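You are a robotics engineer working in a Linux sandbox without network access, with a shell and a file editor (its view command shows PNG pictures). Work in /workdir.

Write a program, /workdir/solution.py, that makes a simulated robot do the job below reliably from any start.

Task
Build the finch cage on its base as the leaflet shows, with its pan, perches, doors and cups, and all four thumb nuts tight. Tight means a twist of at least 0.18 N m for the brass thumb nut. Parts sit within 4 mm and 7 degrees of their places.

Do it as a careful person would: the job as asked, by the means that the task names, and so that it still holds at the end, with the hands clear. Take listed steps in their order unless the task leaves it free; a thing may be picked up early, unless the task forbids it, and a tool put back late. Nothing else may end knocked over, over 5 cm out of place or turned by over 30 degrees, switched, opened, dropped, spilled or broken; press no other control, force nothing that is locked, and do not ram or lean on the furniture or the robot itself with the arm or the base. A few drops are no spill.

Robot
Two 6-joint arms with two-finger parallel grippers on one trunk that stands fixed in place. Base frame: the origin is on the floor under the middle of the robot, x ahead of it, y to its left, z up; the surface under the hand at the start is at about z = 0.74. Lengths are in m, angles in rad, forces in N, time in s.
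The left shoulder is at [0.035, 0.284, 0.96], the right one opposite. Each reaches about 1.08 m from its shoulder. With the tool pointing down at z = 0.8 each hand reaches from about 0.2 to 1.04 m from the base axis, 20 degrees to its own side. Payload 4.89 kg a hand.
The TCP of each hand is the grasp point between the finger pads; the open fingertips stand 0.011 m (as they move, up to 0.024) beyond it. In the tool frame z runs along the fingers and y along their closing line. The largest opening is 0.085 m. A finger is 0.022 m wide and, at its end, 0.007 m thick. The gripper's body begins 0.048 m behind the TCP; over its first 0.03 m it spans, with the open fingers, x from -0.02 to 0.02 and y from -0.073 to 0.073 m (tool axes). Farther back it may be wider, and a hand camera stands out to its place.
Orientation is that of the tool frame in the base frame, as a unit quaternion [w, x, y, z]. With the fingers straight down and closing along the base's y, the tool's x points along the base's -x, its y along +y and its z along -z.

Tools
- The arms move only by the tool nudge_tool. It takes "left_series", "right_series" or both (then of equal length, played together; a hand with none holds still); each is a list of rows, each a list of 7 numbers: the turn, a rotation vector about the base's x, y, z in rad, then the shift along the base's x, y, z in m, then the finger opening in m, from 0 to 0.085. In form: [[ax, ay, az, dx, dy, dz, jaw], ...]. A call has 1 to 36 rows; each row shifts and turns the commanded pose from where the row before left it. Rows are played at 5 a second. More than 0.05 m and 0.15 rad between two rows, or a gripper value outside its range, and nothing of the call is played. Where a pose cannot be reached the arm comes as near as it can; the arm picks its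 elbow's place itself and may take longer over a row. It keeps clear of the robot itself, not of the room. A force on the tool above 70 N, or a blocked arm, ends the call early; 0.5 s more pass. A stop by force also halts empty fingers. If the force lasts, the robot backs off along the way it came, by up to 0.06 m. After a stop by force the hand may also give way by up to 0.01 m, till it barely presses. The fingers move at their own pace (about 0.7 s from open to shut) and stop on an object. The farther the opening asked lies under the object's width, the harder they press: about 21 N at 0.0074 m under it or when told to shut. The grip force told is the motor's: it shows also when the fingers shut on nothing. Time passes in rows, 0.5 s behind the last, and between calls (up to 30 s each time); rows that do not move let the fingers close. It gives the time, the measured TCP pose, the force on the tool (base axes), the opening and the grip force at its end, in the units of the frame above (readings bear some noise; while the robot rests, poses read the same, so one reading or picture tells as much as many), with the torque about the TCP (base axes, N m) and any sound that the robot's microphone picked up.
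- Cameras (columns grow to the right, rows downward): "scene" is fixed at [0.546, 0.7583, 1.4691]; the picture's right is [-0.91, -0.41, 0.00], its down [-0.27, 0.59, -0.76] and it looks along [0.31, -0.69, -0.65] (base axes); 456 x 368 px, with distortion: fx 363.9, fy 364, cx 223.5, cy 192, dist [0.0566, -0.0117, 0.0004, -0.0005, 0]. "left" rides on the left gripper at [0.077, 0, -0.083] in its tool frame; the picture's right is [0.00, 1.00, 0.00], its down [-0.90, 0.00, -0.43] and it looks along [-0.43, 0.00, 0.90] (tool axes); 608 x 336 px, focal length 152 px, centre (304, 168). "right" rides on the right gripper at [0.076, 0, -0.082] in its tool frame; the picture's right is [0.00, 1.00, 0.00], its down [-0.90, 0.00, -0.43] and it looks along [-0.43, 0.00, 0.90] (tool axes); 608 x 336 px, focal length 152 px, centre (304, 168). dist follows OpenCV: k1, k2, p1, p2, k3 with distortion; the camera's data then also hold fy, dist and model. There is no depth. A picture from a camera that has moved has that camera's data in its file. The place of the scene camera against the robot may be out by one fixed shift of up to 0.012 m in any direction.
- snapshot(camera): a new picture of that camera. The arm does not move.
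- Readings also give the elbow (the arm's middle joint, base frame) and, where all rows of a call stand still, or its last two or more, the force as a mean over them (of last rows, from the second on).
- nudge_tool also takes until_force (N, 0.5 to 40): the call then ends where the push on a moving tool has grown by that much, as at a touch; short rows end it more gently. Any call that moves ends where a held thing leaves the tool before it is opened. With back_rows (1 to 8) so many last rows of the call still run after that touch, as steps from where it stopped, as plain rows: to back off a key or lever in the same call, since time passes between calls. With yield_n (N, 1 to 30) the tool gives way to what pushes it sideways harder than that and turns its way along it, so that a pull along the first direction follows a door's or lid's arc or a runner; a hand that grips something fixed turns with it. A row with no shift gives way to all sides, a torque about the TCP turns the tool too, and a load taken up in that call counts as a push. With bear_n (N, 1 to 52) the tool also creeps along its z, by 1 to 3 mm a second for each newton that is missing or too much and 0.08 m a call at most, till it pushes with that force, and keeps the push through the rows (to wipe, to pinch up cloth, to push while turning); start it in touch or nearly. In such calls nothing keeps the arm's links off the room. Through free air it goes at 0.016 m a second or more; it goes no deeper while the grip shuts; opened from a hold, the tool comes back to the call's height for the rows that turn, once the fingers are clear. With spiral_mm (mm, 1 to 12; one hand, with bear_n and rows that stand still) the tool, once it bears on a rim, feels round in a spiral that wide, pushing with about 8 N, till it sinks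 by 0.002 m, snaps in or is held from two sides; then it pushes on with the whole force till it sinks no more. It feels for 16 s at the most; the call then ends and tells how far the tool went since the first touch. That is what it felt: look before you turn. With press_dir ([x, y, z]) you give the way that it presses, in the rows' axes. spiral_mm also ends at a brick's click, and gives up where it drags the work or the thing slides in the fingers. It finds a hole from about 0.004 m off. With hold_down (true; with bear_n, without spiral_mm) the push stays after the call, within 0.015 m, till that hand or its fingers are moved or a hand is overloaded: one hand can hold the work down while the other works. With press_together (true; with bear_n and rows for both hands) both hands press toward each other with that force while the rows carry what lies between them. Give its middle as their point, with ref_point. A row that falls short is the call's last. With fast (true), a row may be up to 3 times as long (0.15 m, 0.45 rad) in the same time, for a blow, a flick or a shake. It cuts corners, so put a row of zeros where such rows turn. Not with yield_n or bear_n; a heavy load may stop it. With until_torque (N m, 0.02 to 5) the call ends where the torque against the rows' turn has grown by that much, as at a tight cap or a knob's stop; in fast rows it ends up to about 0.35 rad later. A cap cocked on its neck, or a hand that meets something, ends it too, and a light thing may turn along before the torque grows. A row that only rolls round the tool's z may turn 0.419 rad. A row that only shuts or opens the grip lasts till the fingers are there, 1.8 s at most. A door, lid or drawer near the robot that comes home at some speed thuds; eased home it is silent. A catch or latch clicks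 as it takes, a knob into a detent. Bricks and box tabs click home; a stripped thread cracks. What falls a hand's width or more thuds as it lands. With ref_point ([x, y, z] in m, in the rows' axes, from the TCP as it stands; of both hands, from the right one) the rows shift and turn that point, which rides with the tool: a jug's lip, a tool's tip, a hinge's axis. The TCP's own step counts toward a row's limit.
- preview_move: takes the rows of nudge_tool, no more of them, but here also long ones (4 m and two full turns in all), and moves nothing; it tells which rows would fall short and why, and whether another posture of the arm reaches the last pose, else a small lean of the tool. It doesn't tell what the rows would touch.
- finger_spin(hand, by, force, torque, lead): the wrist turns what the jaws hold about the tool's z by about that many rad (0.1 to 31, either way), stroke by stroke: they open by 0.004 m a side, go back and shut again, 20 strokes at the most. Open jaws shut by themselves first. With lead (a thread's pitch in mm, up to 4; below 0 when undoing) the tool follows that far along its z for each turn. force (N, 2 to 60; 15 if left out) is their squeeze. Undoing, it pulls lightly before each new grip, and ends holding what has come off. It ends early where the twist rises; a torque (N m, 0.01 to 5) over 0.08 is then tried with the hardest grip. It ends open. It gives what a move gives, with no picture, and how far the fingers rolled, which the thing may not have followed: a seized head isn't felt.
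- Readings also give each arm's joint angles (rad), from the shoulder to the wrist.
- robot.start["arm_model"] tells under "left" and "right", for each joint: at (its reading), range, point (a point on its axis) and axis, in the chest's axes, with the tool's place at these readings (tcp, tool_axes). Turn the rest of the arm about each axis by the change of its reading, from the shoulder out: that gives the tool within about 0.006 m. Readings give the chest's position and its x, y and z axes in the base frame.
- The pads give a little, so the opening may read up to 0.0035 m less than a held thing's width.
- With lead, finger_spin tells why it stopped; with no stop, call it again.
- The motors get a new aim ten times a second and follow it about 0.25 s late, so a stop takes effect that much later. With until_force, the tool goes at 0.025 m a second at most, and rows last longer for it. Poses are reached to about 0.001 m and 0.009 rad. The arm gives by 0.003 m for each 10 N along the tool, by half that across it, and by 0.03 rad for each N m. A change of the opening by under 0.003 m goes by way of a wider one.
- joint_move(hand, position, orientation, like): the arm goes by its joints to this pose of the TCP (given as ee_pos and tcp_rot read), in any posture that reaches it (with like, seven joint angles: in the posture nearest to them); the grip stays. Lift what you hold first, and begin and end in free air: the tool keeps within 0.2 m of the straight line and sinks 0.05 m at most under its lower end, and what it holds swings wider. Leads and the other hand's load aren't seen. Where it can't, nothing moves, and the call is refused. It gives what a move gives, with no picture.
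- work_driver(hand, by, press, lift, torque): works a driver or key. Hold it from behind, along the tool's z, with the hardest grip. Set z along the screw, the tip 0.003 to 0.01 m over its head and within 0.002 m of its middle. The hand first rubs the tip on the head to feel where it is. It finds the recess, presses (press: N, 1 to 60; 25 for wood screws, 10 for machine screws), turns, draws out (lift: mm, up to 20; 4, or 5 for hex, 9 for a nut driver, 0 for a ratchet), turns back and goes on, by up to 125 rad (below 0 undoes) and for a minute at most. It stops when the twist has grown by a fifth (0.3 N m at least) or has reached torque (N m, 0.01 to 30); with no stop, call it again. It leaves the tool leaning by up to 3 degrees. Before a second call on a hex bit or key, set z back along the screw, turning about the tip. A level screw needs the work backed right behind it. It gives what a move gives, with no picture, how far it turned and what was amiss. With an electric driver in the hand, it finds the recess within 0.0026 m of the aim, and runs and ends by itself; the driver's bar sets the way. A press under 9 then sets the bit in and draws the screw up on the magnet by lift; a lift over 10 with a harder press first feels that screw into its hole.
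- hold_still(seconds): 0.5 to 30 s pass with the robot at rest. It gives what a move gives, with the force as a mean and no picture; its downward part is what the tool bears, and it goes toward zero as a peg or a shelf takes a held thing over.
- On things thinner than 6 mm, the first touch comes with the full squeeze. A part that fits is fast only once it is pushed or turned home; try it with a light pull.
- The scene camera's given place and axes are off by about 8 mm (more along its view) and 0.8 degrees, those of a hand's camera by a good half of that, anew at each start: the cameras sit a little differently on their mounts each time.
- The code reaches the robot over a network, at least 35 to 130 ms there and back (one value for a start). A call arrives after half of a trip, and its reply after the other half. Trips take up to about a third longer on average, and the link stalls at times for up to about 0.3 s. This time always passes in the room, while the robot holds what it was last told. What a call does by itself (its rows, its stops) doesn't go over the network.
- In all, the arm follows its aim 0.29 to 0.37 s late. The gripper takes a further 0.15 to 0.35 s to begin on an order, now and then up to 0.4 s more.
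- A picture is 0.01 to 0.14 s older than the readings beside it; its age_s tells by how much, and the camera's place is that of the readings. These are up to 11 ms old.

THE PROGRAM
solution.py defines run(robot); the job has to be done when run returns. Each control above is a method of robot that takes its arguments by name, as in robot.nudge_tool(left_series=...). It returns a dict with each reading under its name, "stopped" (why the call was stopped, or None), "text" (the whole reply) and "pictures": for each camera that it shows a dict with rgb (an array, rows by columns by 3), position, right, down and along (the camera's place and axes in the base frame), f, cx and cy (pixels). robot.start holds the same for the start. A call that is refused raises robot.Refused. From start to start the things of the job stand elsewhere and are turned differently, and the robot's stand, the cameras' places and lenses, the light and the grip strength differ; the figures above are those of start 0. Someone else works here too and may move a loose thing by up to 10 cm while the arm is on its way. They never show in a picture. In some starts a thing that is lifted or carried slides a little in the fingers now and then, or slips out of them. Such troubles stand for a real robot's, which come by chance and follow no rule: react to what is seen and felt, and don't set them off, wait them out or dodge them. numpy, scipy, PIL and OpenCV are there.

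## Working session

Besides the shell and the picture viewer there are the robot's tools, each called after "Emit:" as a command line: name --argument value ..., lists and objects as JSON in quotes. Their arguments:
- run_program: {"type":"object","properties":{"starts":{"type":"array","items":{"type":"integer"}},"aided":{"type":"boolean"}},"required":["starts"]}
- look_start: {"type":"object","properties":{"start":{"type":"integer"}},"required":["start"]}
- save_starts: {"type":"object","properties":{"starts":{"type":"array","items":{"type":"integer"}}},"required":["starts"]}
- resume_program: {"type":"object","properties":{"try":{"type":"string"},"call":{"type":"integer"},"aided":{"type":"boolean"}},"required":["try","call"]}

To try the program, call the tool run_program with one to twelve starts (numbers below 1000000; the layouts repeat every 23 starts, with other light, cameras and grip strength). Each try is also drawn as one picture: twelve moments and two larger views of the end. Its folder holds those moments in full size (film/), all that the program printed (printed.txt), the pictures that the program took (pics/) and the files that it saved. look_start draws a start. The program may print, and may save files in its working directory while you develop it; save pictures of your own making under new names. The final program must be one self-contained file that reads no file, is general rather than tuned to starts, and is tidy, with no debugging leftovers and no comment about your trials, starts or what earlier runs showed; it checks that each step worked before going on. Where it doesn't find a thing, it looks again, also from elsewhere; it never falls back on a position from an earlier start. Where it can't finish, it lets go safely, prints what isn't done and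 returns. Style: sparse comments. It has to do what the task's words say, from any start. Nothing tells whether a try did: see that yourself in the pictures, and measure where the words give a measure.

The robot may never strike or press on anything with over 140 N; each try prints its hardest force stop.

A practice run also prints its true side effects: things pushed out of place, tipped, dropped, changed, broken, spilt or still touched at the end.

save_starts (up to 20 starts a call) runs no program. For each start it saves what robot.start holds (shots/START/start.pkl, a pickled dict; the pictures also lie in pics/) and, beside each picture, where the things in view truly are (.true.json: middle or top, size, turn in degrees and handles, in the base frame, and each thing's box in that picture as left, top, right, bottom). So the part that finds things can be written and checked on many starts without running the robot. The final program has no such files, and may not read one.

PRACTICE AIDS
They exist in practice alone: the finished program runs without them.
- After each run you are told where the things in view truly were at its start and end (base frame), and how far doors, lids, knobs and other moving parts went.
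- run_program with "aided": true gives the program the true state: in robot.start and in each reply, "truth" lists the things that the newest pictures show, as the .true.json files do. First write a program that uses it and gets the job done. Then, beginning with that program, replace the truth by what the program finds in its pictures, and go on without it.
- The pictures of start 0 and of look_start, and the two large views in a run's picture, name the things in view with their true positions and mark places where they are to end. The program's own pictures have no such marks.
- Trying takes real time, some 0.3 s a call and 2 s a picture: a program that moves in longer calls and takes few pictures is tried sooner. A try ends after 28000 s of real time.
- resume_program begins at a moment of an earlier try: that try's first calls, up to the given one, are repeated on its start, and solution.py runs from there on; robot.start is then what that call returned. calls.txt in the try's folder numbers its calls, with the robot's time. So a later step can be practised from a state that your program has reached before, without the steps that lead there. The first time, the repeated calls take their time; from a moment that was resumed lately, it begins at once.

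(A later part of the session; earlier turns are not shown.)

```bash
cd /workdir; wc -l src/*.py; ls dev runs | head -120
```

```text
   206 src/10_geom.py
   145 src/20_shape.py
   292 src/30_vision.py
   209 src/40_parts.py
    93 src/41_grips.py
   143 src/42_kinds.py
   188 src/45_find.py
   250 src/50_rig.py
   175 src/60_scout.py
   196 src/70_handle.py
   226 src/80_build.py
  2123 total
dev:
__pycache__
alltruth.py
an.py
ba.py
build.py
disc.py
ed.py
fake.py
fdrop.py
fitfix.py
fitp.py
fitp2.py
harness.py
kit.py
layouts
layouts_old
lg
meas.py
mont.py
mounts.pkl
mrep.py
mstat.py
off.py
sol.py
sol0.py
stock.py
t1.py
tfind.py
tr.py
up.py
vis.py
x_base.py
x_nut.py
x_poses.py

runs:
002_start1
004_start2
005_start2
006_start0
006_start13
006_start3
006_start9
007_start1
007_start13
007_start14
007_start17
007_start18
007_start21
007_start22
007_start3
007_start4
007_start5
007_start7
007_start9
008_start1
008_start4
009_start18
010_start2
011_start2
012_start2
013_start2
014_start2
015_start23
016_start0
016_start2
016_start6
016_start8
017_start10
017_start11
017_start12
017_start15
018_start12
018_start16
018_start19
018_start20
019_start12
020_start12
021_start12
022_start10
022_start18
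022_start20
022_start8
023_start25
023_start34
023_start36
023_start38
```

```bash
cd /workdir; cat src/45_find.py src/60_scout.py
```

```text
# ---------------------------------------------------------------- finding

BOARD_HEIGHT = 0.752
LIKELY, FAIR, SURE, CERTAIN = 0.36, 0.44, 0.5, 0.6


def calibrate(views, cage, trust, reaches):
    """Fits the base's pose and the cameras' mounts together; trust scales how far they may move."""
    lenses = list(dict.fromkeys(view.lens for view in views))
    sights = []
    for view in views:
        marks, k = shown(view, FIXTURE, cage), 6 + 6 * lenses.index(view.lens)
        if len(marks):
            sights.append((view, lambda x, marks=marks, k=k, lead=inv(view.T) @ cage: (
                marks, inv(twist(x[k:k + 6])) @ lead @ twist(x[:6]))))
    slack = np.r_[8, 8, 4, 0.02, 0.02, 1, [4, 4, 8, 0.6, 0.6, 0.6] * len(lenses)]
    x = align(sights, trust * slack * np.tile(MM_DEG, 1 + len(lenses)), reaches)
    for lens, change in zip(lenses, x[6:].reshape(-1, 6)):
        lens.mount = lens.mount @ twist(change)
    return cage @ twist(x[:6])


def find_base(views, random):
    """The rough pose of the cage's frame and how well the pictures bear it out."""
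    x, y, yaw = grid(np.arange(0.65, 1.1, 0.01), np.arange(-0.3, 0.3, 0.01), np.arange(-24, 25, 3)).T
    poses = shift(np.c_[x, y, np.full(len(x), BOARD_HEIGHT)]) @ rot(Z, yaw)
    judge = functools.partial(likeness, views, thinned(FIXTURE.marks, 150))
    poses, _ = climb(judge, poses, np.eye(4), (5, 5, 1, 0, 0, 1), random, (8, 4, 4), 30)
    for view in views:
        view.lens.mount = np.eye(4)
    cage = calibrate(views, poses[0], 1, (8, 6, 4, 3, 2))
    return cage, agreement(views, FIXTURE, cage)


def learn_board_colour(views, cage):
    points = carry(cage, grid(range(-230, 90, 20), range(-420, 430, 20), [0]) * MM)
    for lens in {view.lens for view in views}:
        tones = [v.sample(v.tones, v.project(points)[None])[0, v.sees(points)] for v in views if v.lens is lens]
        lens.board = np.median(np.vstack(tones), 0)


def ground(cage, xy, height):
    """The points so many mm over the board, or over the table beside it."""
    on_board = (abs(xy) < (0.245, 0.44)).all(1)
    return carry(cage, np.c_[xy, (height + np.where(on_board, 0, TABLE)) * MM])


def best_views(views, point, size, solids, count):
    """The pictures that show most of a thing of this size at this point, from near by."""
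    probes = point + np.vstack([0 * Z, 0.7 * size * np.array([X, Y, -X, -Y])]) + 0.005 * Z
    worth = np.array([v.sees(probes, solids).mean() ** 2 / max(norm(at(v.T) - point), 0.15) for v in views])
    return [views[k] for k in np.argsort(-worth)[:count] if worth[k] > 0.5]


def seeds(views, kind, cage, placed, near=None):
    """Spots in the cage's frame that are worth a search, likeliest first, and the search's half width."""
    xs, ys = np.arange(-0.28, 0.33, 0.004), np.arange(-0.66, 0.572, 0.004)
    xy = grid(xs, ys)
    allowed = np.ones(len(xy), bool) if near is None else norm(xy - carry(inv(cage), near[None])[0, :2]) < 0.16
    if kind.cue is None:
        tiles = (grid(range(len(xs)), range(len(ys))) % 25 == 12).all(1)
        return xy[tiles & allowed], 0.05
    height, width = (12 if kind.size > 0.11 else 35, 25) if kind.cue == "mesh" else (kind.rests[0][1], 3)
    points = ground(cage, xy, height)
    allowed &= Solids(placed).gaps(np.c_[points, np.zeros(len(xy))], 0.01) > 0
    votes = np.zeros((len(xs), len(ys)))
    votes.flat[allowed] = vote(views, kind.cue, points[allowed], Solids([(b[b[:, 6] == BLANKING], T) for b, T in placed]))
    width = 8 if kind.rests is CUP_RESTS else width
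    votes = cv2.blur(votes ** (3 if kind.cue == "mesh" else 1), (width, width)).ravel()
    found = []
    while len(found) < 14 and votes.max() > 0.06:
        found.append(xy[votes.argmax()])
        votes[norm(xy - found[-1]) < 0.015 + 0.3 * kind.size] = 0
    return found, 0.003 + 0.4 * kind.size


def hue(views, kind, T):
    """How well the coloured bits of a part show their colour."""
    if not len(kind.shape.spots):
        return np.ones(T.shape[:-2])
    return vote(views, kind.cue, carry(T, kind.shape.spots)).mean(-1)


def credit(views, kind, T, placed):
    """How far the pictures bear out a part at this pose, from 0 to 1."""
    outline = agreement(views, kind.shape.only(OUTLINE), T, placed)
    rest = [agreement(views, kind.shape.only(g), T, placed, 0.6 * outline) for g in np.unique(kind.shape.marks[:, 15])[1:]]
    colour = max([hue([view], kind, T) for view in views], default=0)
    return np.mean([outline, outline, *rest]) * min(1, colour / 0.4)


def true_to_type(views, kind, T, placed):
    """Of the poses with the same outline, the one whose telltale features the pictures show."""
    if len(kind.lookalikes) == 1:
        return T
    telltale, solids = kind.shape.only(TELLTALE), Solids(placed)

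    def merit(U):
        sunk_or_afloat = max(abs(solids.gaps(moved_balls(U, kind.balls), 0.005).min()) - 0.002, 0)
        colour = np.mean([hue([view], kind, U) for view in views])
        return agreement(views, telltale, U, placed) + colour - 30 * sunk_or_afloat

    return max(T @ kind.lookalikes, key=merit)


def fit(views, kind, T, placed, slack, pivot, rough):
    """Fits a known or roughly known pose. Gives how well it agrees with the pictures, and the pose."""
    if rough:
        T = refine(views, kind.shape.only(OUTLINE), T, slack, (rough, 3, 2), placed, pivot)
    T = refine(views, kind.shape, T, slack, (2, 1.5), placed, pivot)
    return credit(views, kind, T, placed), T


def settle(views, kind, T, placed, slack):
    """The fit for a part that lies within about slack mm of T."""
    free = slack * kind.play
    free[2:5] *= kind.wobble(T)
    return fit(views, kind, T, placed, free, shift(kind.centre(T)), 2 * slack if slack > 1.5 else 0)


def close_in(views, kind, poses, random, tilted):
    def judge(poses, cell):
        return likeness(views, kind.outline, poses, cell) + 0.5 * hue(views, kind, poses)

    cells = (8, 4, 4, 2, 2) if kind.size > 0.08 else (4, 4, 2, 2) if kind.size > 0.03 else (2, 2)
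    jitter = 0.7 * cells[0] * kind.play
    jitter[2:5] *= tilted
    return climb(judge, poses, kind.middle, jitter, random, cells, 48 if tilted else 24)


def weigh(views, kind, T, placed, slack=1.6):
    T = true_to_type(views, kind, settle(views, kind, T, placed, slack)[1], placed)
    return settle(views, kind, T, placed, 1)


def blanked(placed, kind):
    """The placed things, with whatever could pass for this kind of part struck out of the pictures."""
    def blank(boxes):
        yellow = kind.cue == "yellow" and any(boxes is k.shape.boxes for k in KIT if k.cue == "yellow")
        mesh = (boxes[:, 6] == MESH) & (kind.cue == "mesh")
        return np.c_[boxes[:, :6], np.where(mesh | yellow, BLANKING, boxes[:, 6])]

    return [(blank(boxes), T) for boxes, T in placed]


def search(views, kind, cage, placed, random, near=None):
    """Poses at which the pictures may show a part of this kind, with their scores, best first."""
    placed = blanked(placed, kind)
    spots, spread = seeds(views, kind, cage, placed, near)
    solids, rough, tried, found = Solids(placed), [], [], []
    for xy in spots:
        chosen = best_views(views, ground(cage, xy[None], kind.rests[0][1])[0], kind.size, solids, 5)
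        for tilted in (False, True):
            rests = [rest for rest in kind.rests if bool(rest[2]) == tilted]
            if rests and len(chosen) > 1:
                poses = kind.resting(cage, xy + random.uniform(-spread, spread, (int(1e5 * spread), 2)), random, rests)
                poses, scores = close_in(chosen[:4], kind, poses, random, tilted)
                rough += [(score - 0.02 * tilted, T, chosen) for T, score in zip(poses, scores)]
    for _, T, chosen in sorted(rough, key=lambda r: -r[0]):
        rivals = [U for U in tried if norm(kind.centre(T) - kind.centre(U)) < 0.02]
        fresh = len(rivals) < 4 and all(kind.unlike(T, U) > 0.0025 for U in rivals)
        if len(tried) < 8 + 3 * KIT[kind] and fresh and vacant(solids, kind, T):
            tried.append(T)
            score, T = weigh(chosen, kind, T, placed)
            second_sight = sorted(len(shown(view, kind.shape, T, placed)) for view in chosen)[-2]
            found.append((score * min(1, 5 * second_sight / len(kind.shape.marks)) - kind.oddness(T), T))
    distinct = []
    for score, T in sorted(found, key=lambda r: -r[0]):
        if all(norm(kind.centre(T) - kind.centre(U)) > 0.012 + 0.25 * kind.size for _, U in distinct):
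            distinct.append((score, T))
    return distinct


def vacant(solids, kind, T):
    """Whether a part could lie there without sharing the place of something else or hanging in the air."""
    gaps = solids.gaps(moved_balls(T, kind.balls), 0.05)
    return (gaps < -0.004).mean() < 0.1 and (gaps < -0.0015).mean() < 0.4 and gaps.min() < min(kind.size, 0.045)


def in_racks(views, kind, cage, placed):
    """The parts of this kind that the pictures show in their holders."""
    found = []
    for rack in kind.racks:
        chosen = best_views(views, kind.centre(cage @ rack), kind.size, Solids(placed), 5)
        found.append(settle(chosen, kind, settle(chosen, kind, cage @ rack, placed, 3)[1], placed, 1))
    return [(score, T) for score, T in found if score > SURE]


# ---------------------------------------------------------------- looking around

LOOKOUTS = [(760, 220, 1090, 20, 0, 0), (660, 300, 1120, 30, -15, 0), (800, 300, 1130, 25, -30, 0)]
# The left camera's places in the cage's frame, with the tool's lean, heading and roll.
TOUR = [(-220, 200, 260, 0, 0, 0), (-220, 160, 195, 55, -15, 0), (-200, 0, 215, 45, -10, 0),
        (-130, 20, 300, 10, -20, -70), (-60, 220, 270, 35, -60, -25), (-60, 130, 320, 25, -20, 75),
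        (20, 290, 280, 35, 0, 0), (-20, 480, 265, 25, 0, 0), (-130, 430, 270, 5, 0, 0),
        (-235, 500, 265, 0, 0, 0), (-170, 330, 280, 0, 0, 80)]


class Scout(Rig):
    """Finds the base and keeps track of the loose parts."""

    def survey(self):
        views = [self.snap(hand) for hand in self.hands]
        for x, y, z, *angles in LOOKOUTS:
            for hand in self.hands:
                self.go(hand, mirrored(mm(x, y, z) @ leaning(*angles), hand.side))
                views.append(self.snap(hand))
            cage, score = find_base(views, self.random)
            log("base", score, at(cage) * 1e3)  #D
            if score > LIKELY:
                break
        else:
            raise Trouble("the cage's base is not to be seen")
        self.cage = cage
        views += self.tour()
        if agreement(views, FIXTURE, calibrate(views, cage, 0.6, (5, 3, 2))) < SURE:
            cage, _ = find_base(views, self.random)
        self.cage = calibrate(views, calibrate(views, cage, 0.6, (3, 2)), 0.3, (2, 1.5))
        log("cage", at(self.cage) * 1e3, rotvec(self.cage) * 1e3, agreement(views, FIXTURE, self.cage))  #D
        learn_board_colour(views, self.cage)
        if doubtful := self.take_stock(views, KIT):
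            self.take_stock(views + self.tour(0.03), doubtful)
        self.unseen = []

    def tour(self, scatter=0):
        views = []
        for hand in self.hands:
            self.park(hand.other)
            for x, y, z, *angles in TOUR:
                tool = self.cage @ mirrored(mm(x, y, z) @ leaning(*angles) @ shift(-at(CAMERA)), hand.side)
                tools = shift(self.random.normal(0, scatter, 3) * (1, 1, 0) - np.outer(range(4), 0.03 * X)) @ tool
                free = np.isfinite(hand.strain(tools)) & (self.world(hand).gaps(hand.balls(tools)).min(1) > 0.012)
                if free.any():
                    self.go(hand, tools[free][0])
                    views.append(self.snap(hand))
        return views

    def take_stock(self, views, kinds):
        """Finds the parts of these kinds in the pictures. Gives the kinds that are left in doubt."""
        scores = {part: 0 for part in self.parts if part.kind in kinds}
        for part in scores:
            part.T = None
        for kind in kinds:
            for find in (in_racks, functools.partial(search, random=self.random)):
                missing = [part for part in scores if part.kind is kind and part.T is None]
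                found = find(views, kind, self.cage, self.placed()) if missing else []
                found and log("stock", kind.name, *[show(self, kind, *f) for f in found[:KIT[kind] + 1]])  #D
                for (score, T), part in zip(found, missing):
                    scores[part], part.T = score, T if score > LIKELY else None
        return list(dict.fromkeys(part.kind for part, score in scores.items() if score < SURE))

    def leads(self, part):
        """Yields a pose (or None) and a point at which to look for a loose part, likeliest first, and
        the score that a find there must reach."""
        kind, last, fell_from = part.kind, part.T, part.fell_from
        part.fell_from = None
        if last is not None:
            yield last, kind.centre(last), FAIR
            yield None, kind.centre(last), CERTAIN
        if fell_from is not None:
            local = carry(inv(self.cage), fell_from[None])
            if any(p.built and p.kind is ROOF for p in self.parts) and (abs(local[0, :2]) < (0.09, 0.125)).all():
                yield None, at(self.cage @ mm(0, 0, ROOF_TOP)) + local[0] * (0.5, 0.5, 0), CERTAIN
            yield None, ground(self.cage, local[:, :2], 10)[0], CERTAIN
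        part.T = None
        found = search(self.tour(0.02), kind, self.cage, self.placed(), self.random)
        log("tour", *[show(self, kind, *f) for f in found[:4]])  #D
        for needed in (CERTAIN, FAIR):
            for score, T in found[:3]:
                if score > LIKELY:
                    yield T, kind.centre(T), needed

    def look_about(self, kind, near):
        """Pictures of the surroundings of a point, keeping above whatever may lie there."""
        self.unseen = [(np.array([[*near, 0.2, 0.2, min(2 * kind.size, 0.07), CLEAR]]), np.eye(4))]
        try:
            return self.look(near + at(rot(Z, range(0, 360, 30)) @ mm(100, 0, 0)), 3)
        finally:
            self.unseen = []

    def locate(self, part):
        """Finds a loose part, and finds it again there in fresh pictures, which it gives."""
        kind, placed = part.kind, self.placed(part)
        for guess, near, needed in self.leads(part):
            for least in (LIKELY, SURE, SURE):
                part.T = guess
                views = self.look_about(kind, near) if guess is None else self.look(kind.points(guess), 2)
                score, T = (0, None) if guess is None else settle(views, kind, guess, placed, 2)
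                log("track", kind.name, show(self, kind, score, T))  #D
                doubtful = score < needed + 0.1 or kind in (DOOR, END, NUT) or part.misses
                floor = self.cage @ mm(0, 0, ROOF_TOP * (near[2] - self.cage[2, 3] > POST_TOP * MM))
                found = search(views, kind, floor, placed, self.random, near) if doubtful else []
                found and log("near", *[show(self, kind, *f) for f in found[:2]])  #D
                stays = score >= needed
                for rival, U in found:
                    if rival > score + (0.15 if stays and norm(kind.centre(U) - near) > 0.025 else 0.03):
                        score, T = rival, U
                if guess is not None and T is not None and norm(kind.centre(T) - near) < 0.008:
                    if score < needed:
                        break
                    part.T = T
                    return views
                if score < least:
                    break
                guess, near, needed = T, kind.centre(T), max(needed, SURE)
        part.T = None
        raise Trouble(f"the {kind.name} is not to be found")

    def confirm(self, hand, part, views):
        """A last look from where the hand starts for the part."""
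        view, placed, shape = self.snap(hand), self.placed(part), part.kind.shape
        before = agreement(views, shape, part.T, placed)
        part.T = settle([*views, view], part.kind, part.T, placed, 1)[1]
        visible = len(shown(view, shape, part.T, placed)) > 0.3 * len(shape.marks)
        log("confirm", before, visible, show(self, part.kind, agreement([view], shape, part.T, placed), part.T))  #D
        if visible and agreement([view], shape, part.T, placed) < 0.5 * before:
            part.misses.append(backed(hand.T, -APPROACH))
            raise Trouble(f"the {part.kind.name} is no longer where it was")

    def measure(self, hand, views):
        """Updates how the part sits in the fingers. That it has slid is believed only on good evidence."""
        log_measure(self, hand, views)  #D
        kind, T, placed = hand.held.kind, hand.T @ hand.anchor, self.placed()
        pivot = backed(hand.T, PAD * MM - fingertip(hand.width))
        rock = 0.1 if hand.hold["flat"] else 2
        snug, loose = np.array([0.3, 0.1, 0.3, rock, 0.2 + rock, rock]), np.array([2, 0.02, 2, rock, 3, rock])
        score, best = fit(views, kind, T, placed, snug, pivot, 3)
        first = score  #D
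        poses = pivot @ twist(self.random.normal(size=(2000, 6)) * 3 * loose * MM_DEG) @ inv(pivot) @ T
        starts = [hand.T @ hand.grip, *poses[np.argsort(-likeness(views, kind.outline, poses, 4))[:4]]]
        rival, U = max((fit(views, kind, U, placed, loose, pivot, 5) for U in starts), key=lambda f: f[0])
        dist, angle = apart(U @ kind.middle, T @ kind.middle)
        if rival > max(score + 0.05 + min(8 * dist + 0.4 * angle, 0.12), FAIR):
            others = [view for view in views if view.lens is not hand.lens]
            if credit(others, kind, U, placed) < credit(others, kind, best, placed) + 0.1:
                sight = unit(at(pivot) - at(hand.T @ CAMERA))  # the hand's own camera cannot judge the distance
                U = shift(sight * (sight @ (at(pivot) - at(U @ inv(T) @ pivot)))) @ U
            best = U
        log("inhand", len(views), first, show_slip(pivot, T, best), "SLID" if best is U else "", rival, show_slip(pivot, T, U), show(self, kind, 0, best)[4:])  #D
        hand.grip = inv(hand.T) @ best

    def follow_base(self, views):
        """Notices if the work board has been shifted."""
        placed = [(p.kind.shape.boxes, p.T) for p in self.parts if p.built]
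        fits = [refine(views, FIXTURE, self.cage, (2, 2, 0.02, 0.01, 0.01, 0.3), reaches, placed, self.cage)
                for reaches in ((2, 1.5), (12, 8, 5, 3, 2, 1.5))]
        before, *scores = (agreement(views, FIXTURE, T, placed) for T in (self.cage, *fits))
        log("base", before, max(scores), (at(fits[np.argmax(scores)]) - at(self.cage)) * 1e3)  #D
        if max(scores) > max(before + 0.2, SURE):
            change = fits[np.argmax(scores)] @ inv(self.cage)
            self.cage = change @ self.cage
            for part in self.parts:
                part.T = None if part.T is None else change @ part.T

    def watch(self, hand, poses):
        """Sends the other hand to look at the held part along the closing line, out of the way of these poses."""
        points = hand.held.kind.points(hand.T @ hand.grip)
        self.aim(hand.other, points, points.mean(0) + hand.T[:3, [0, 2]].T, np.array([hand.T, *poses]))

    def snap_both(self):
        return [self.snap(hand) for hand in self.hands]
```

```bash
cd /workdir; cat src/70_handle.py src/80_build.py
```

```text
# ---------------------------------------------------------------- handling

SQUEEZE, RELEASE = 0.012, 0.011
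RELAY_COST, FAR_SEAT_COST = 5, 0.8
MEETING_POINTS = np.array([(-185, 0, 130), (-175, 0, 210), (-160, 0, 300)]) * MM
MEETING_TURNS = leaning(*grid((10, 35, 60, 85, 105), range(-120, 31, 25), range(0, 360, 30)).T)


def stages_to_take(T, grips):
    return [(T, grips["opening"]), (T, grips["width"]), (backed(T, APPROACH / 2), grips["opening"]),
            (backed(T, APPROACH), grips["opening"])]


def stages_to_leave(T, width):
    return [(T, width), *[(backed(T, share * APPROACH), width + RELEASE) for share in (0, 0.5, 1)]]


class Handler(Scout):
    """Gets a part into a hand in such a way that it can be built in."""

    def target(self, seat):
        return (seat.host.part.T @ inv(seat.host.T) if seat.host else self.cage) @ seat.T @ shift(seat.proud * Z)

    def berths(self, hand, part, seat, tools, widths, reserve=1):
        """The cost of building the part in, for each tool pose on it and each of its twins."""
        T, width, R = self.target(seat) @ part.kind.twins @ tools[:, None], widths[:, None], self.cage[:3, :3]
        stages = stages_to_leave(T, width) + [(shift(R @ seat.hover) @ T, width)]
        stages += [(shift(-run * R @ seat.way) @ T, width) for run in np.arange(seat.run + 0.004, 0.01, -0.03)]
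        if part.kind is NUT:
            stages += [(about(at(self.target(seat)), rot(Z, -angle)) @ T, width + RELEASE) for angle in (30, 60)]
        return hand.effort(stages, self.world(hand, part, other_at=hand.other.rest), reserve)

    def building_costs(self, part, seats):
        """For each hand, the cost of building the part in with each of its grips."""
        grips = part.kind.grips
        firm = grips[grips["firm"]]
        costs = {hand: np.full(len(grips), np.inf) for hand in self.hands}
        for hand in self.hands:
            costs[hand][grips["firm"]] = np.min([self.berths(hand, part, seat, firm["held"], firm["width"]).min(1)
                                                 + FAR_SEAT_COST * k for k, seat in enumerate(seats)], 0)
        return costs

    def meetings(self, giver, part, hold, width, wishes):
        """Yields ways for the other hand to take the part: the giver's pose, a grip and a twin."""
        kind, taker = part.kind, giver.other
        grips = kind.grips
        straight = apart(grips["tool"], grips["held"])[1] < 0.01
        index, twin = np.nonzero(np.outer(straight & np.isfinite(wishes), np.ones(len(kind.twins))))
        cost, tools = (wishes + grips["cost"])[index], hold @ kind.twins[twin] @ grips["tool"][index]
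        if not len(index):
            return
        fingers = Solids([], [gripper_balls(T, jaw) for T, jaw in stages_to_leave(np.eye(4), width)[:3]])
        room = np.min([fingers.gaps(gripper_balls(T, jaws)).min(1) for T, jaws in stages_to_take(tools, grips[index])], 0)
        cost = np.where(room > 0.0035, cost + 0.012 / np.maximum(room, 0.0035), np.inf)
        world = Solids(self.placed(part))
        places = shift(carry(self.cage, MEETING_POINTS))[:, None] @ mirrored(MEETING_TURNS, giver.side)
        places = np.array([giver.T, *places.reshape(-1, 4, 4) @ shift(-kind.centre(hold))])
        ease = giver.effort(stages_to_leave(places, width)[1::2], world) + 3 * places[:, 2, 3]
        ease[world.gaps(moved_balls(places @ hold, thinned(kind.balls, 50))).min(1) < 0.025] = np.inf
        ease[0] += -1 if giver.held and cdist(at(places[:1]), at(places[1:])).min() < 0.005 else np.inf
        places, ease = places[np.isfinite(ease)], ease[np.isfinite(ease)]
        for batch in np.array_split(np.argsort(cost)[:min(np.isfinite(cost).sum(), 90)], 3):
            total = cost[batch, None] + ease + taker.strain(places @ tools[batch, None])
            for row in np.argsort(total.min(1, initial=np.inf)):
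                k, best = batch[row], np.argsort(total[row])[:20]
                stages = stages_to_take(places[best] @ tools[k], grips[index[k]])
                fits = np.isfinite(total[row, best] + taker.effort(stages, world))
                for place in places[best[fits]]:
                    if arms_apart(giver, place, taker, place @ tools[k]):
                        yield place, grips[index[k]], kind.twins[twin[k]]
                        break

    def relay(self, giver, part, hold, width, costs, passes):
        """The first of so many hand-overs that end in a grip fit for building, or None."""
        if passes == 1:
            return next(self.meetings(giver, part, hold, width, costs[giver.other]), None)
        ways = self.meetings(giver, part, hold, width, self.random.uniform(0, 0.5, len(part.kind.grips)))
        for place, grip, twin in itertools.islice(ways, 8):
            if self.relay(giver.other, part, inv(grip["held"]), grip["width"], costs, 1):
                return place, grip, twin
        return None

    def plan_pick(self, part, costs, reserve):
        """The cost, hand, grip and twin with which to pick a loose part up, or None."""
        grips, options = part.kind.grips, []
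        T = part.T @ part.kind.twins @ grips["tool"][:, None]
        stages = stages_to_take(T, grips[:, None]) + [(shift(0.04 * Z) @ T, grips["width"][:, None])]
        for hand in self.hands:
            cost = hand.effort(stages, self.world(hand, part, other_at=hand.other.rest), reserve) + grips["cost"][:, None]
            for miss in part.misses:
                dist, angle = apart(T, miss)
                cost += 1.5 * np.exp(-dist / 0.02 - angle / 0.5)
            total = cost.min(1) + np.minimum(costs[hand], RELAY_COST)
            options += [(total[k], hand, k, cost[k].argmin()) for k in np.flatnonzero(np.isfinite(total))]
        options.sort(key=lambda option: option[0])
        for passes, count in ((1, 8), (2, 3), (0, 0)):  # last resort: lay it down better
            for rank, (cost, hand, k, twin) in enumerate(options):
                if np.isfinite(costs[hand][k]) or not passes or rank < count and self.relay(
                        hand, part, inv(grips[k]["held"]), grips[k]["width"], costs, passes):
                    return cost, hand, grips[k], part.kind.twins[twin]
        return None

    def close_on(self, hand, part, tool, grip):
        """From just before it, takes hold of the part; backs off if that fails."""
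        start = hand.T
        self.feel(hand, tool, 4, 0.005)
        if apart(hand.T, tool)[0] < 0.003:
            self.set_jaw(hand, grip["width"] - SQUEEZE)
            leeway = 0.004 + 0.03 * apart(grip["tool"], grip["held"])[1]
            if feels_like(hand.width, grip["width"]) and hand.width < grip["width"] + leeway:
                off = inv(hand.T) @ tool
                hand.held, hand.hold = part, grip
                hand.grip = hand.anchor = twist(np.r_[at(off) * (1, 0, 1), rotvec(off) * Y]) @ inv(grip["held"])
                return
            self.set_jaw(hand, grip["opening"])
        part.misses.append(tool)
        self.slide(hand, start, 0.01)
        raise Trouble(f"the fingers did not get hold of the {part.kind.name}")

    def let_go(self, hand):
        hand.held = None
        self.set_jaw(hand, hand.width + RELEASE)
        self.slide(hand, backed(hand.T, APPROACH), 0.012)

    def pick_up(self, seats):
        loose = [part for part in self.parts if part.kind is seats[0].kind and not part.built]
        part = min(loose, key=lambda p: (p.fell_from is None, p.T is None, len(p.misses) // 2,
                                         0 if p.T is None else norm(at(p.T) - at(self.target(seats[0])))))
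        views = self.locate(part)
        seats.sort(key=lambda seat: norm(at(part.T) - at(self.target(seat))))
        costs = self.building_costs(part, seats)
        plan = self.plan_pick(part, costs, 1) or self.plan_pick(part, costs, 0.3)
        if plan is None:
            part.misses += [np.eye(4)] * 2
            raise Trouble(f"no hand can get at the {part.kind.name}")
        _, hand, grip, twin = plan
        log("pick", part.kind.name, hand.name, plan[0], show_grip(self, grip, part.T @ twin))  #D
        self.park(hand.other)
        self.go(hand, backed(part.T @ twin @ grip["tool"], APPROACH), grip["opening"])
        self.confirm(hand, part, views)
        self.close_on(hand, part, part.T @ twin @ grip["tool"], grip)
        lifts = shift(np.arange(0.04, 0.19, 0.02)[:, None] * Z) @ hand.T
        room = self.world(hand).gaps(hand.balls(lifts), 0.012).min(1)
        self.slide(hand, lifts[np.where(np.isfinite(hand.strain(lifts)), room, -1).argmax()], 0.008)
        return hand

    def hand_over(self, giver, seats):
        part, taker = giver.held, giver.other
        costs = self.building_costs(part, seats)
        for attempt in range(3):
            plan = (self.relay(giver, part, giver.grip, giver.width, costs, 1)
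                    or self.relay(giver, part, giver.grip, giver.width, costs, 2))
            if plan is None:
                self.set_down(giver)
                raise Trouble(f"the {part.kind.name} could not be passed on")
            place, grip, twin = plan
            log("meet", at(inv(self.cage) @ place) * 1e3, place[:3, 2], show_grip(self, grip, place @ giver.grip @ twin))  #D
            if attempt and np.allclose(place, giver.T):
                break
            self.park(taker)
            self.go(giver, place)
            self.watch(giver, [])
            views = self.snap_both()
            self.measure(giver, views)
        self.go(taker, backed(giver.T @ giver.grip @ twin @ grip["tool"], APPROACH), grip["opening"])
        self.measure(giver, [*views, self.snap(taker)])
        self.close_on(taker, part, giver.T @ giver.grip @ twin @ grip["tool"], grip)
        self.let_go(giver)
        self.park(giver)
        return taker

    def set_down(self, hand):
        """Lays the held part on a free patch of the work board."""
        part, world = hand.held, self.world(hand)
        xy = self.random.uniform((-0.21, -0.4), (0.1, 0.4), (1500, 2))
        spots = part.kind.resting(self.cage, xy, self.random, part.kind.rests)
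        spots = spots @ self.random.choice(part.kind.twins, len(spots))
        lowest = carry(inv(self.cage) @ spots, part.kind.balls[:, :3])[..., 2].min(1)
        tools = shift((0.003 - lowest)[:, None] * Z) @ spots @ inv(hand.grip)
        above = shift(0.035 * Z) @ tools
        cost = hand.effort(stages_to_leave(tools, hand.width) + [(above, hand.width)], world)
        cost += 30 * part.kind.centre(tools @ hand.grip)[:, 2] - spots[:, 2, 2] + 3 * norm(xy - MEETING_POINTS[0, :2])
        cost[world.gaps(moved_balls(above @ hand.grip, part.kind.balls), 0.04).min(1) < 0.033] = np.inf
        if np.isfinite(cost.min()):
            self.go(hand, above[cost.argmin()])
        self.feel(hand, shift(-0.3 * Z) @ hand.T, 3, 0.005)
        part.T, part.fell_from = None, part.kind.centre(hand.T @ hand.grip)
        self.let_go(hand)


def arms_apart(one, T, other, U):
    a, b = (h.body(backed(V, np.array([0, APPROACH])), 0.05) for h, V in ((one, T), (other, U)))
    pairs = ((a[:, -len(ARM_RADII):], b), (b[:, -len(ARM_RADII):], a))
    return all(Solids([], body).gaps(arm).min() > 0.025 for arm, body in pairs)


# ---------------------------------------------------------------- building

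PITCH = 0.001
TWISTS = (0.3, 0.21)  # N m: what a nut is tightened to, and what will do if the pads slip before that
SWEEP_STEP = 8


class Builder(Handler):
    def __init__(self, robot):
        super().__init__(robot)
        self.steps = leaflet()
        self.seats = sum(self.steps, [])
        self.doubtful = []

    def build(self):
        for step in self.steps:
            patience = 4 + 2 * len(step)
            while seats := [seat for seat in step if not seat.done]:
                checkpoint(self, seats)  #D
                try:
                    self.add(seats)
                except Trouble as trouble:
                    log("TROUBLE", trouble)  #D
                    patience -= 1
                    if not patience:
                        raise
                    print(f"Trying again: {trouble}.")

    def add(self, seats):
        """Fills one of these seats."""
        seat = next((seat for seat in seats if seat.part), None)
        if seat is None:
            hand = next((hand for hand in self.hands if hand.held), None) or self.pick_up(seats)
            for _ in range(3):
                costs = [self.berths(hand, hand.held, seat, inv(hand.grip)[None], np.array([hand.width]), 0.3)[0]
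                         for seat in seats]
                if hand.hold["firm"] and np.isfinite(costs).any():
                    break
                hand = self.hand_over(hand, seats)
            else:
                raise Trouble(f"no good grip on the {hand.held.kind.name}")
            k, twin = np.unravel_index(np.argmin(costs + FAR_SEAT_COST * np.arange(len(seats))[:, None]), np.shape(costs))
            seat = seats[k]
            self.put_in(hand, seat, seat.kind.twins[twin])
        if seat.thread:
            if not (self.tighten(seat) and self.in_place(seat)):
                self.doubtful.append(seat)
        elif not self.in_place(seat):
            seat.vacate()
            raise Trouble(f"the {seat.name} is not in its place")
        seat.done = True

    def put_in(self, hand, seat, twin):
        def home():
            return self.target(seat) @ twin @ inv(hand.grip)

        part, R = hand.held, self.cage[:3, :3]
        log("put", seat.name, hand.name, "tool z", home()[:3, 2], "x", home()[:3, 0])  #D
        self.park(hand.other)
        self.go(hand, shift(R @ seat.hover) @ home())
        try:
            if not seat.thread:
                self.watch(hand, [home(), backed(home(), APPROACH), shift(-seat.run / 2 * R @ seat.way) @ home()])
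            self.take_measure(hand, seat)
            if np.isinf(self.berths(hand, part, seat, (twin @ inv(hand.grip))[None], np.array([hand.width]), 0)[0, 0]):
                raise Trouble(f"the {part.kind.name} has shifted in the fingers")
            if not (self.start_thread if seat.thread else self.feel_in)(hand, seat, home):
                self.slide(hand, shift(R @ seat.hover) @ home())
                raise Trouble(f"the {seat.name} would not go in")
        except Trouble:
            if hand.held or seat.thread:  # else it has slipped here, perhaps into its place
                raise
        part.T, part.built, part.fell_from, seat.part = self.target(seat), True, None, part
        self.let_go(hand)

    def take_measure(self, hand, seat):
        views = [self.snap(hand)] if seat.thread else self.snap_both()
        self.measure(hand, views)
        self.follow_base(views)
        if seat.host:
            host = seat.host.part
            pivot = shift(host.kind.centre(host.T))
            host.T = fit(views, host.kind, host.T, self.placed(host), 0.8 * host.kind.play, pivot, 3)[1]

    def feel_in(self, hand, seat, home):
        """Feels for the seat's mouth and slides the part home. Tells whether it got there."""
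        R = self.cage[:3, :3]
        way = R @ seat.way
        across = np.array([np.cross(way, R[:, 1]), R[:, 1]])

        def to_go():
            return (at(home()) - at(hand.T)) @ way

        short = 0.004
        for k, aside in enumerate(seat.probes @ across):
            mouth = shift(aside - (seat.run + 0.004) * way) @ home()
            self.feel(hand, mouth, 3, 0.005)
            if norm(across @ (at(hand.T) - at(mouth))) > 0.4 * seat.slop:
                self.slide(hand, mouth, yield_n=30)
            self.feel(hand, shift((seat.catch + 0.007) * way) @ mouth, 2.5, 0.0013)
            log("probe", k, (seat.run - to_go()) * 1e3, show(self, seat.kind, 0, hand.T @ hand.grip)[4:])  #D
            if seat.run - to_go() > seat.catch:
                for force in (4, 8):
                    if to_go() > 0.0015:
                        self.feel(hand, shift(aside / 2 + 0.002 * way) @ home(), force, 0.005)
                log("left", to_go() * 1e3)  #D
                if to_go() < short:
                    return True
                short += 0.004
            self.slide(hand, shift(min(to_go() - seat.run - 0.005, -0.003) * way) @ hand.T, 0.01, yield_n=30)
            if k % 5 == 3 or seat.kind.size > 0.06:
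                if seat.host:
                    self.slide(hand, shift(R @ seat.hover) @ home())
                self.take_measure(hand, seat)
        return False

    def start_thread(self, hand, seat, home):
        """Feels a nut onto its stud and gives it a first turn. Tells whether it runs."""
        def on_stud():
            return all(self.feel(hand, T, 3, 0.001) for T in shift(np.outer(both(0.002), X)) @ hand.T)

        for width in (5, 8):
            self.feel(hand, shift((seat.run + 0.007) * Z) @ home(), 3, 0.005)
            self.feel(hand, shift(-0.002 * Z) @ home(), 2, 0.002)
            log("touch", (at(hand.T) - at(home())) * 1e3)  #D
            caught = hand.T[2, 3] < home()[2, 3] + 0.0015 and on_stud()
            if not caught:
                self.play(hand, [hand.T] * 2, bear_n=4, spiral_mm=width, press_dir=[0, 0, -1])
                log("spiral", (at(hand.T) - at(home())) * 1e3)  #D
            if caught or on_stud():
                start = hand.T
                if not self.play(hand, self.sweep(hand, seat, start[None], True)[1:12], until_torque=TWISTS[-1]):
                    return True
                self.slide(hand, start)
            self.feel(hand, shift(0.01 * Z) @ hand.T, 6)
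            self.take_measure(hand, seat)
        return False

    def in_place(self, seat):
        """Whether the part sits in its place; looks from nearer by if the first look leaves a doubt."""
        part, kind, target = seat.part, seat.kind, self.target(seat)
        for look in (self.snap_both, lambda: self.look(kind.points(target), 2)):
            score, T = fit(look(), kind, target, self.placed(part), kind.play, shift(kind.centre(target)), 3)
            log("check", seat.name, score, (kind.centre(T) - kind.centre(target)) * 1e3, rotvec(T @ inv(target)) / DEG, show(self, kind, 0, target)[4:])  #D
            if score > LIKELY and norm(kind.centre(T) - kind.centre(target)) < 0.004:
                return True
        return False

    def sweep(self, hand, seat, tools, from_here=False):
        """The longest clockwise swing about the nut's stud that one of these tool poses allows."""
        T = about(at(self.target(seat)), rot(Z, -np.arange(0, 360, SWEEP_STEP))) @ tools[:, None]
        opening = NUT_WIDTH + RELEASE
        world = self.world(hand, seat.part, other_at=hand.other.rest)
        free = hand.effort([(T, opening), (shift(0.02 * Z) @ T, opening)], world) < 2.5
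        joints = solve_arm(hand.side, T)[0]
        joined = free & np.roll(free, -1, 1) & (abs(np.roll(joints, -1, 1) - joints).max(-1) < 0.45)
        steps = sum(np.cumprod([np.roll(joined, -k, 1) for k in range(T.shape[1] - 1)], 0))
        k, first = (0, 0) if from_here else np.unravel_index(steps.argmax(), steps.shape)
        return np.roll(T[k], -first, 0)[:max(steps[k, first], 2) + 1]

    def tighten(self, seat):
        """Runs the nut down its stud stroke by stroke, then twists it. Tells whether it is tight."""
        def raised(poses, by=0):
            return shift(np.multiply.outer(np.maximum(seat.proud + by, 0), Z)) @ poses

        tools = self.cage @ seat.T @ mm(0, 0, 1.5) @ nut_grips()[0]["tool"][::2]
        sweep, hand = max(((self.sweep(h, seat, tools), h) for h in self.hands), key=lambda s: len(s[0]))
        sink = np.arange(len(sweep)) * SWEEP_STEP / 360 * PITCH
        log("sweep", hand.name, len(sweep), sweep[0, :3, 2])  #D
        self.park(hand.other)
        self.go(hand, raised(sweep[0], 0.022), NUT_WIDTH + RELEASE)
        self.feel(hand, raised(sweep[0]), 4, 0.005)
        try:
            while seat.proud > -2 * PITCH:
                self.set_jaw(hand, NUT_WIDTH - SQUEEZE)
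                if not feels_like(hand.width, NUT_WIDTH):
                    seat.vacate()
                    raise Trouble(f"the {seat.name} has come off its stud")
                snug = self.play(hand, raised(sweep, -sink)[:0:-3][::-1], fast=True, until_torque=TWISTS[-1])
                reached = apart(sweep, hand.T)[1].argmin()
                seat.proud -= max(sink[reached], 0.2 * PITCH)
                self.play(hand, [hand.T, *raised(sweep[:reached + 1:3][::-1])], NUT_WIDTH + RELEASE, fast=True)
                if (snug or seat.proud < 0) and self.twist_tight(hand, raised(sweep[0]), at(seat.part.T)):
                    log("tight at", seat.proud * 1e3)  #D
                    seat.proud = 0
                    seat.part.T = self.target(seat)
                    return True
            return False
        finally:
            self.set_jaw(hand, NUT_WIDTH + RELEASE)
            self.slide(hand, shift(0.025 * Z) @ hand.T, 0.012)

    def twist_tight(self, hand, start, stud):
        for torque in TWISTS:
            self.slide(hand, start, yield_n=30)
            self.set_jaw(hand, NUT_WIDTH - SQUEEZE)
            stopped = self.play(hand, about(stud, rot(Z, -np.arange(2, 41, 2))) @ hand.T, until_torque=torque)
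            log("twist", torque, stopped, apart(start, hand.T)[1] / DEG, hand.torque * 100)  #D
            self.set_jaw(hand, NUT_WIDTH + RELEASE)
            if stopped:
                return True
        self.slide(hand, start)
        return False

    def withdraw(self):
        for hand in sorted(self.hands, key=lambda hand: hand.held is None):
            try:
                if hand.held:
                    self.set_down(hand)
                self.park(hand)
            except Trouble as trouble:
                print(f"While withdrawing: {trouble}.")


def run(robot):
    builder = Builder(robot)
    try:
        builder.survey()
        builder.build()
    except Trouble as trouble:
        print(f"Giving up: {trouble}.")
    builder.withdraw()
    missing = [seat.name for seat in builder.seats if not seat.done or seat in builder.doubtful]
    print("Not done: " + ", ".join(missing) + "." if missing else "The cage is built and its nuts are tight.")
```

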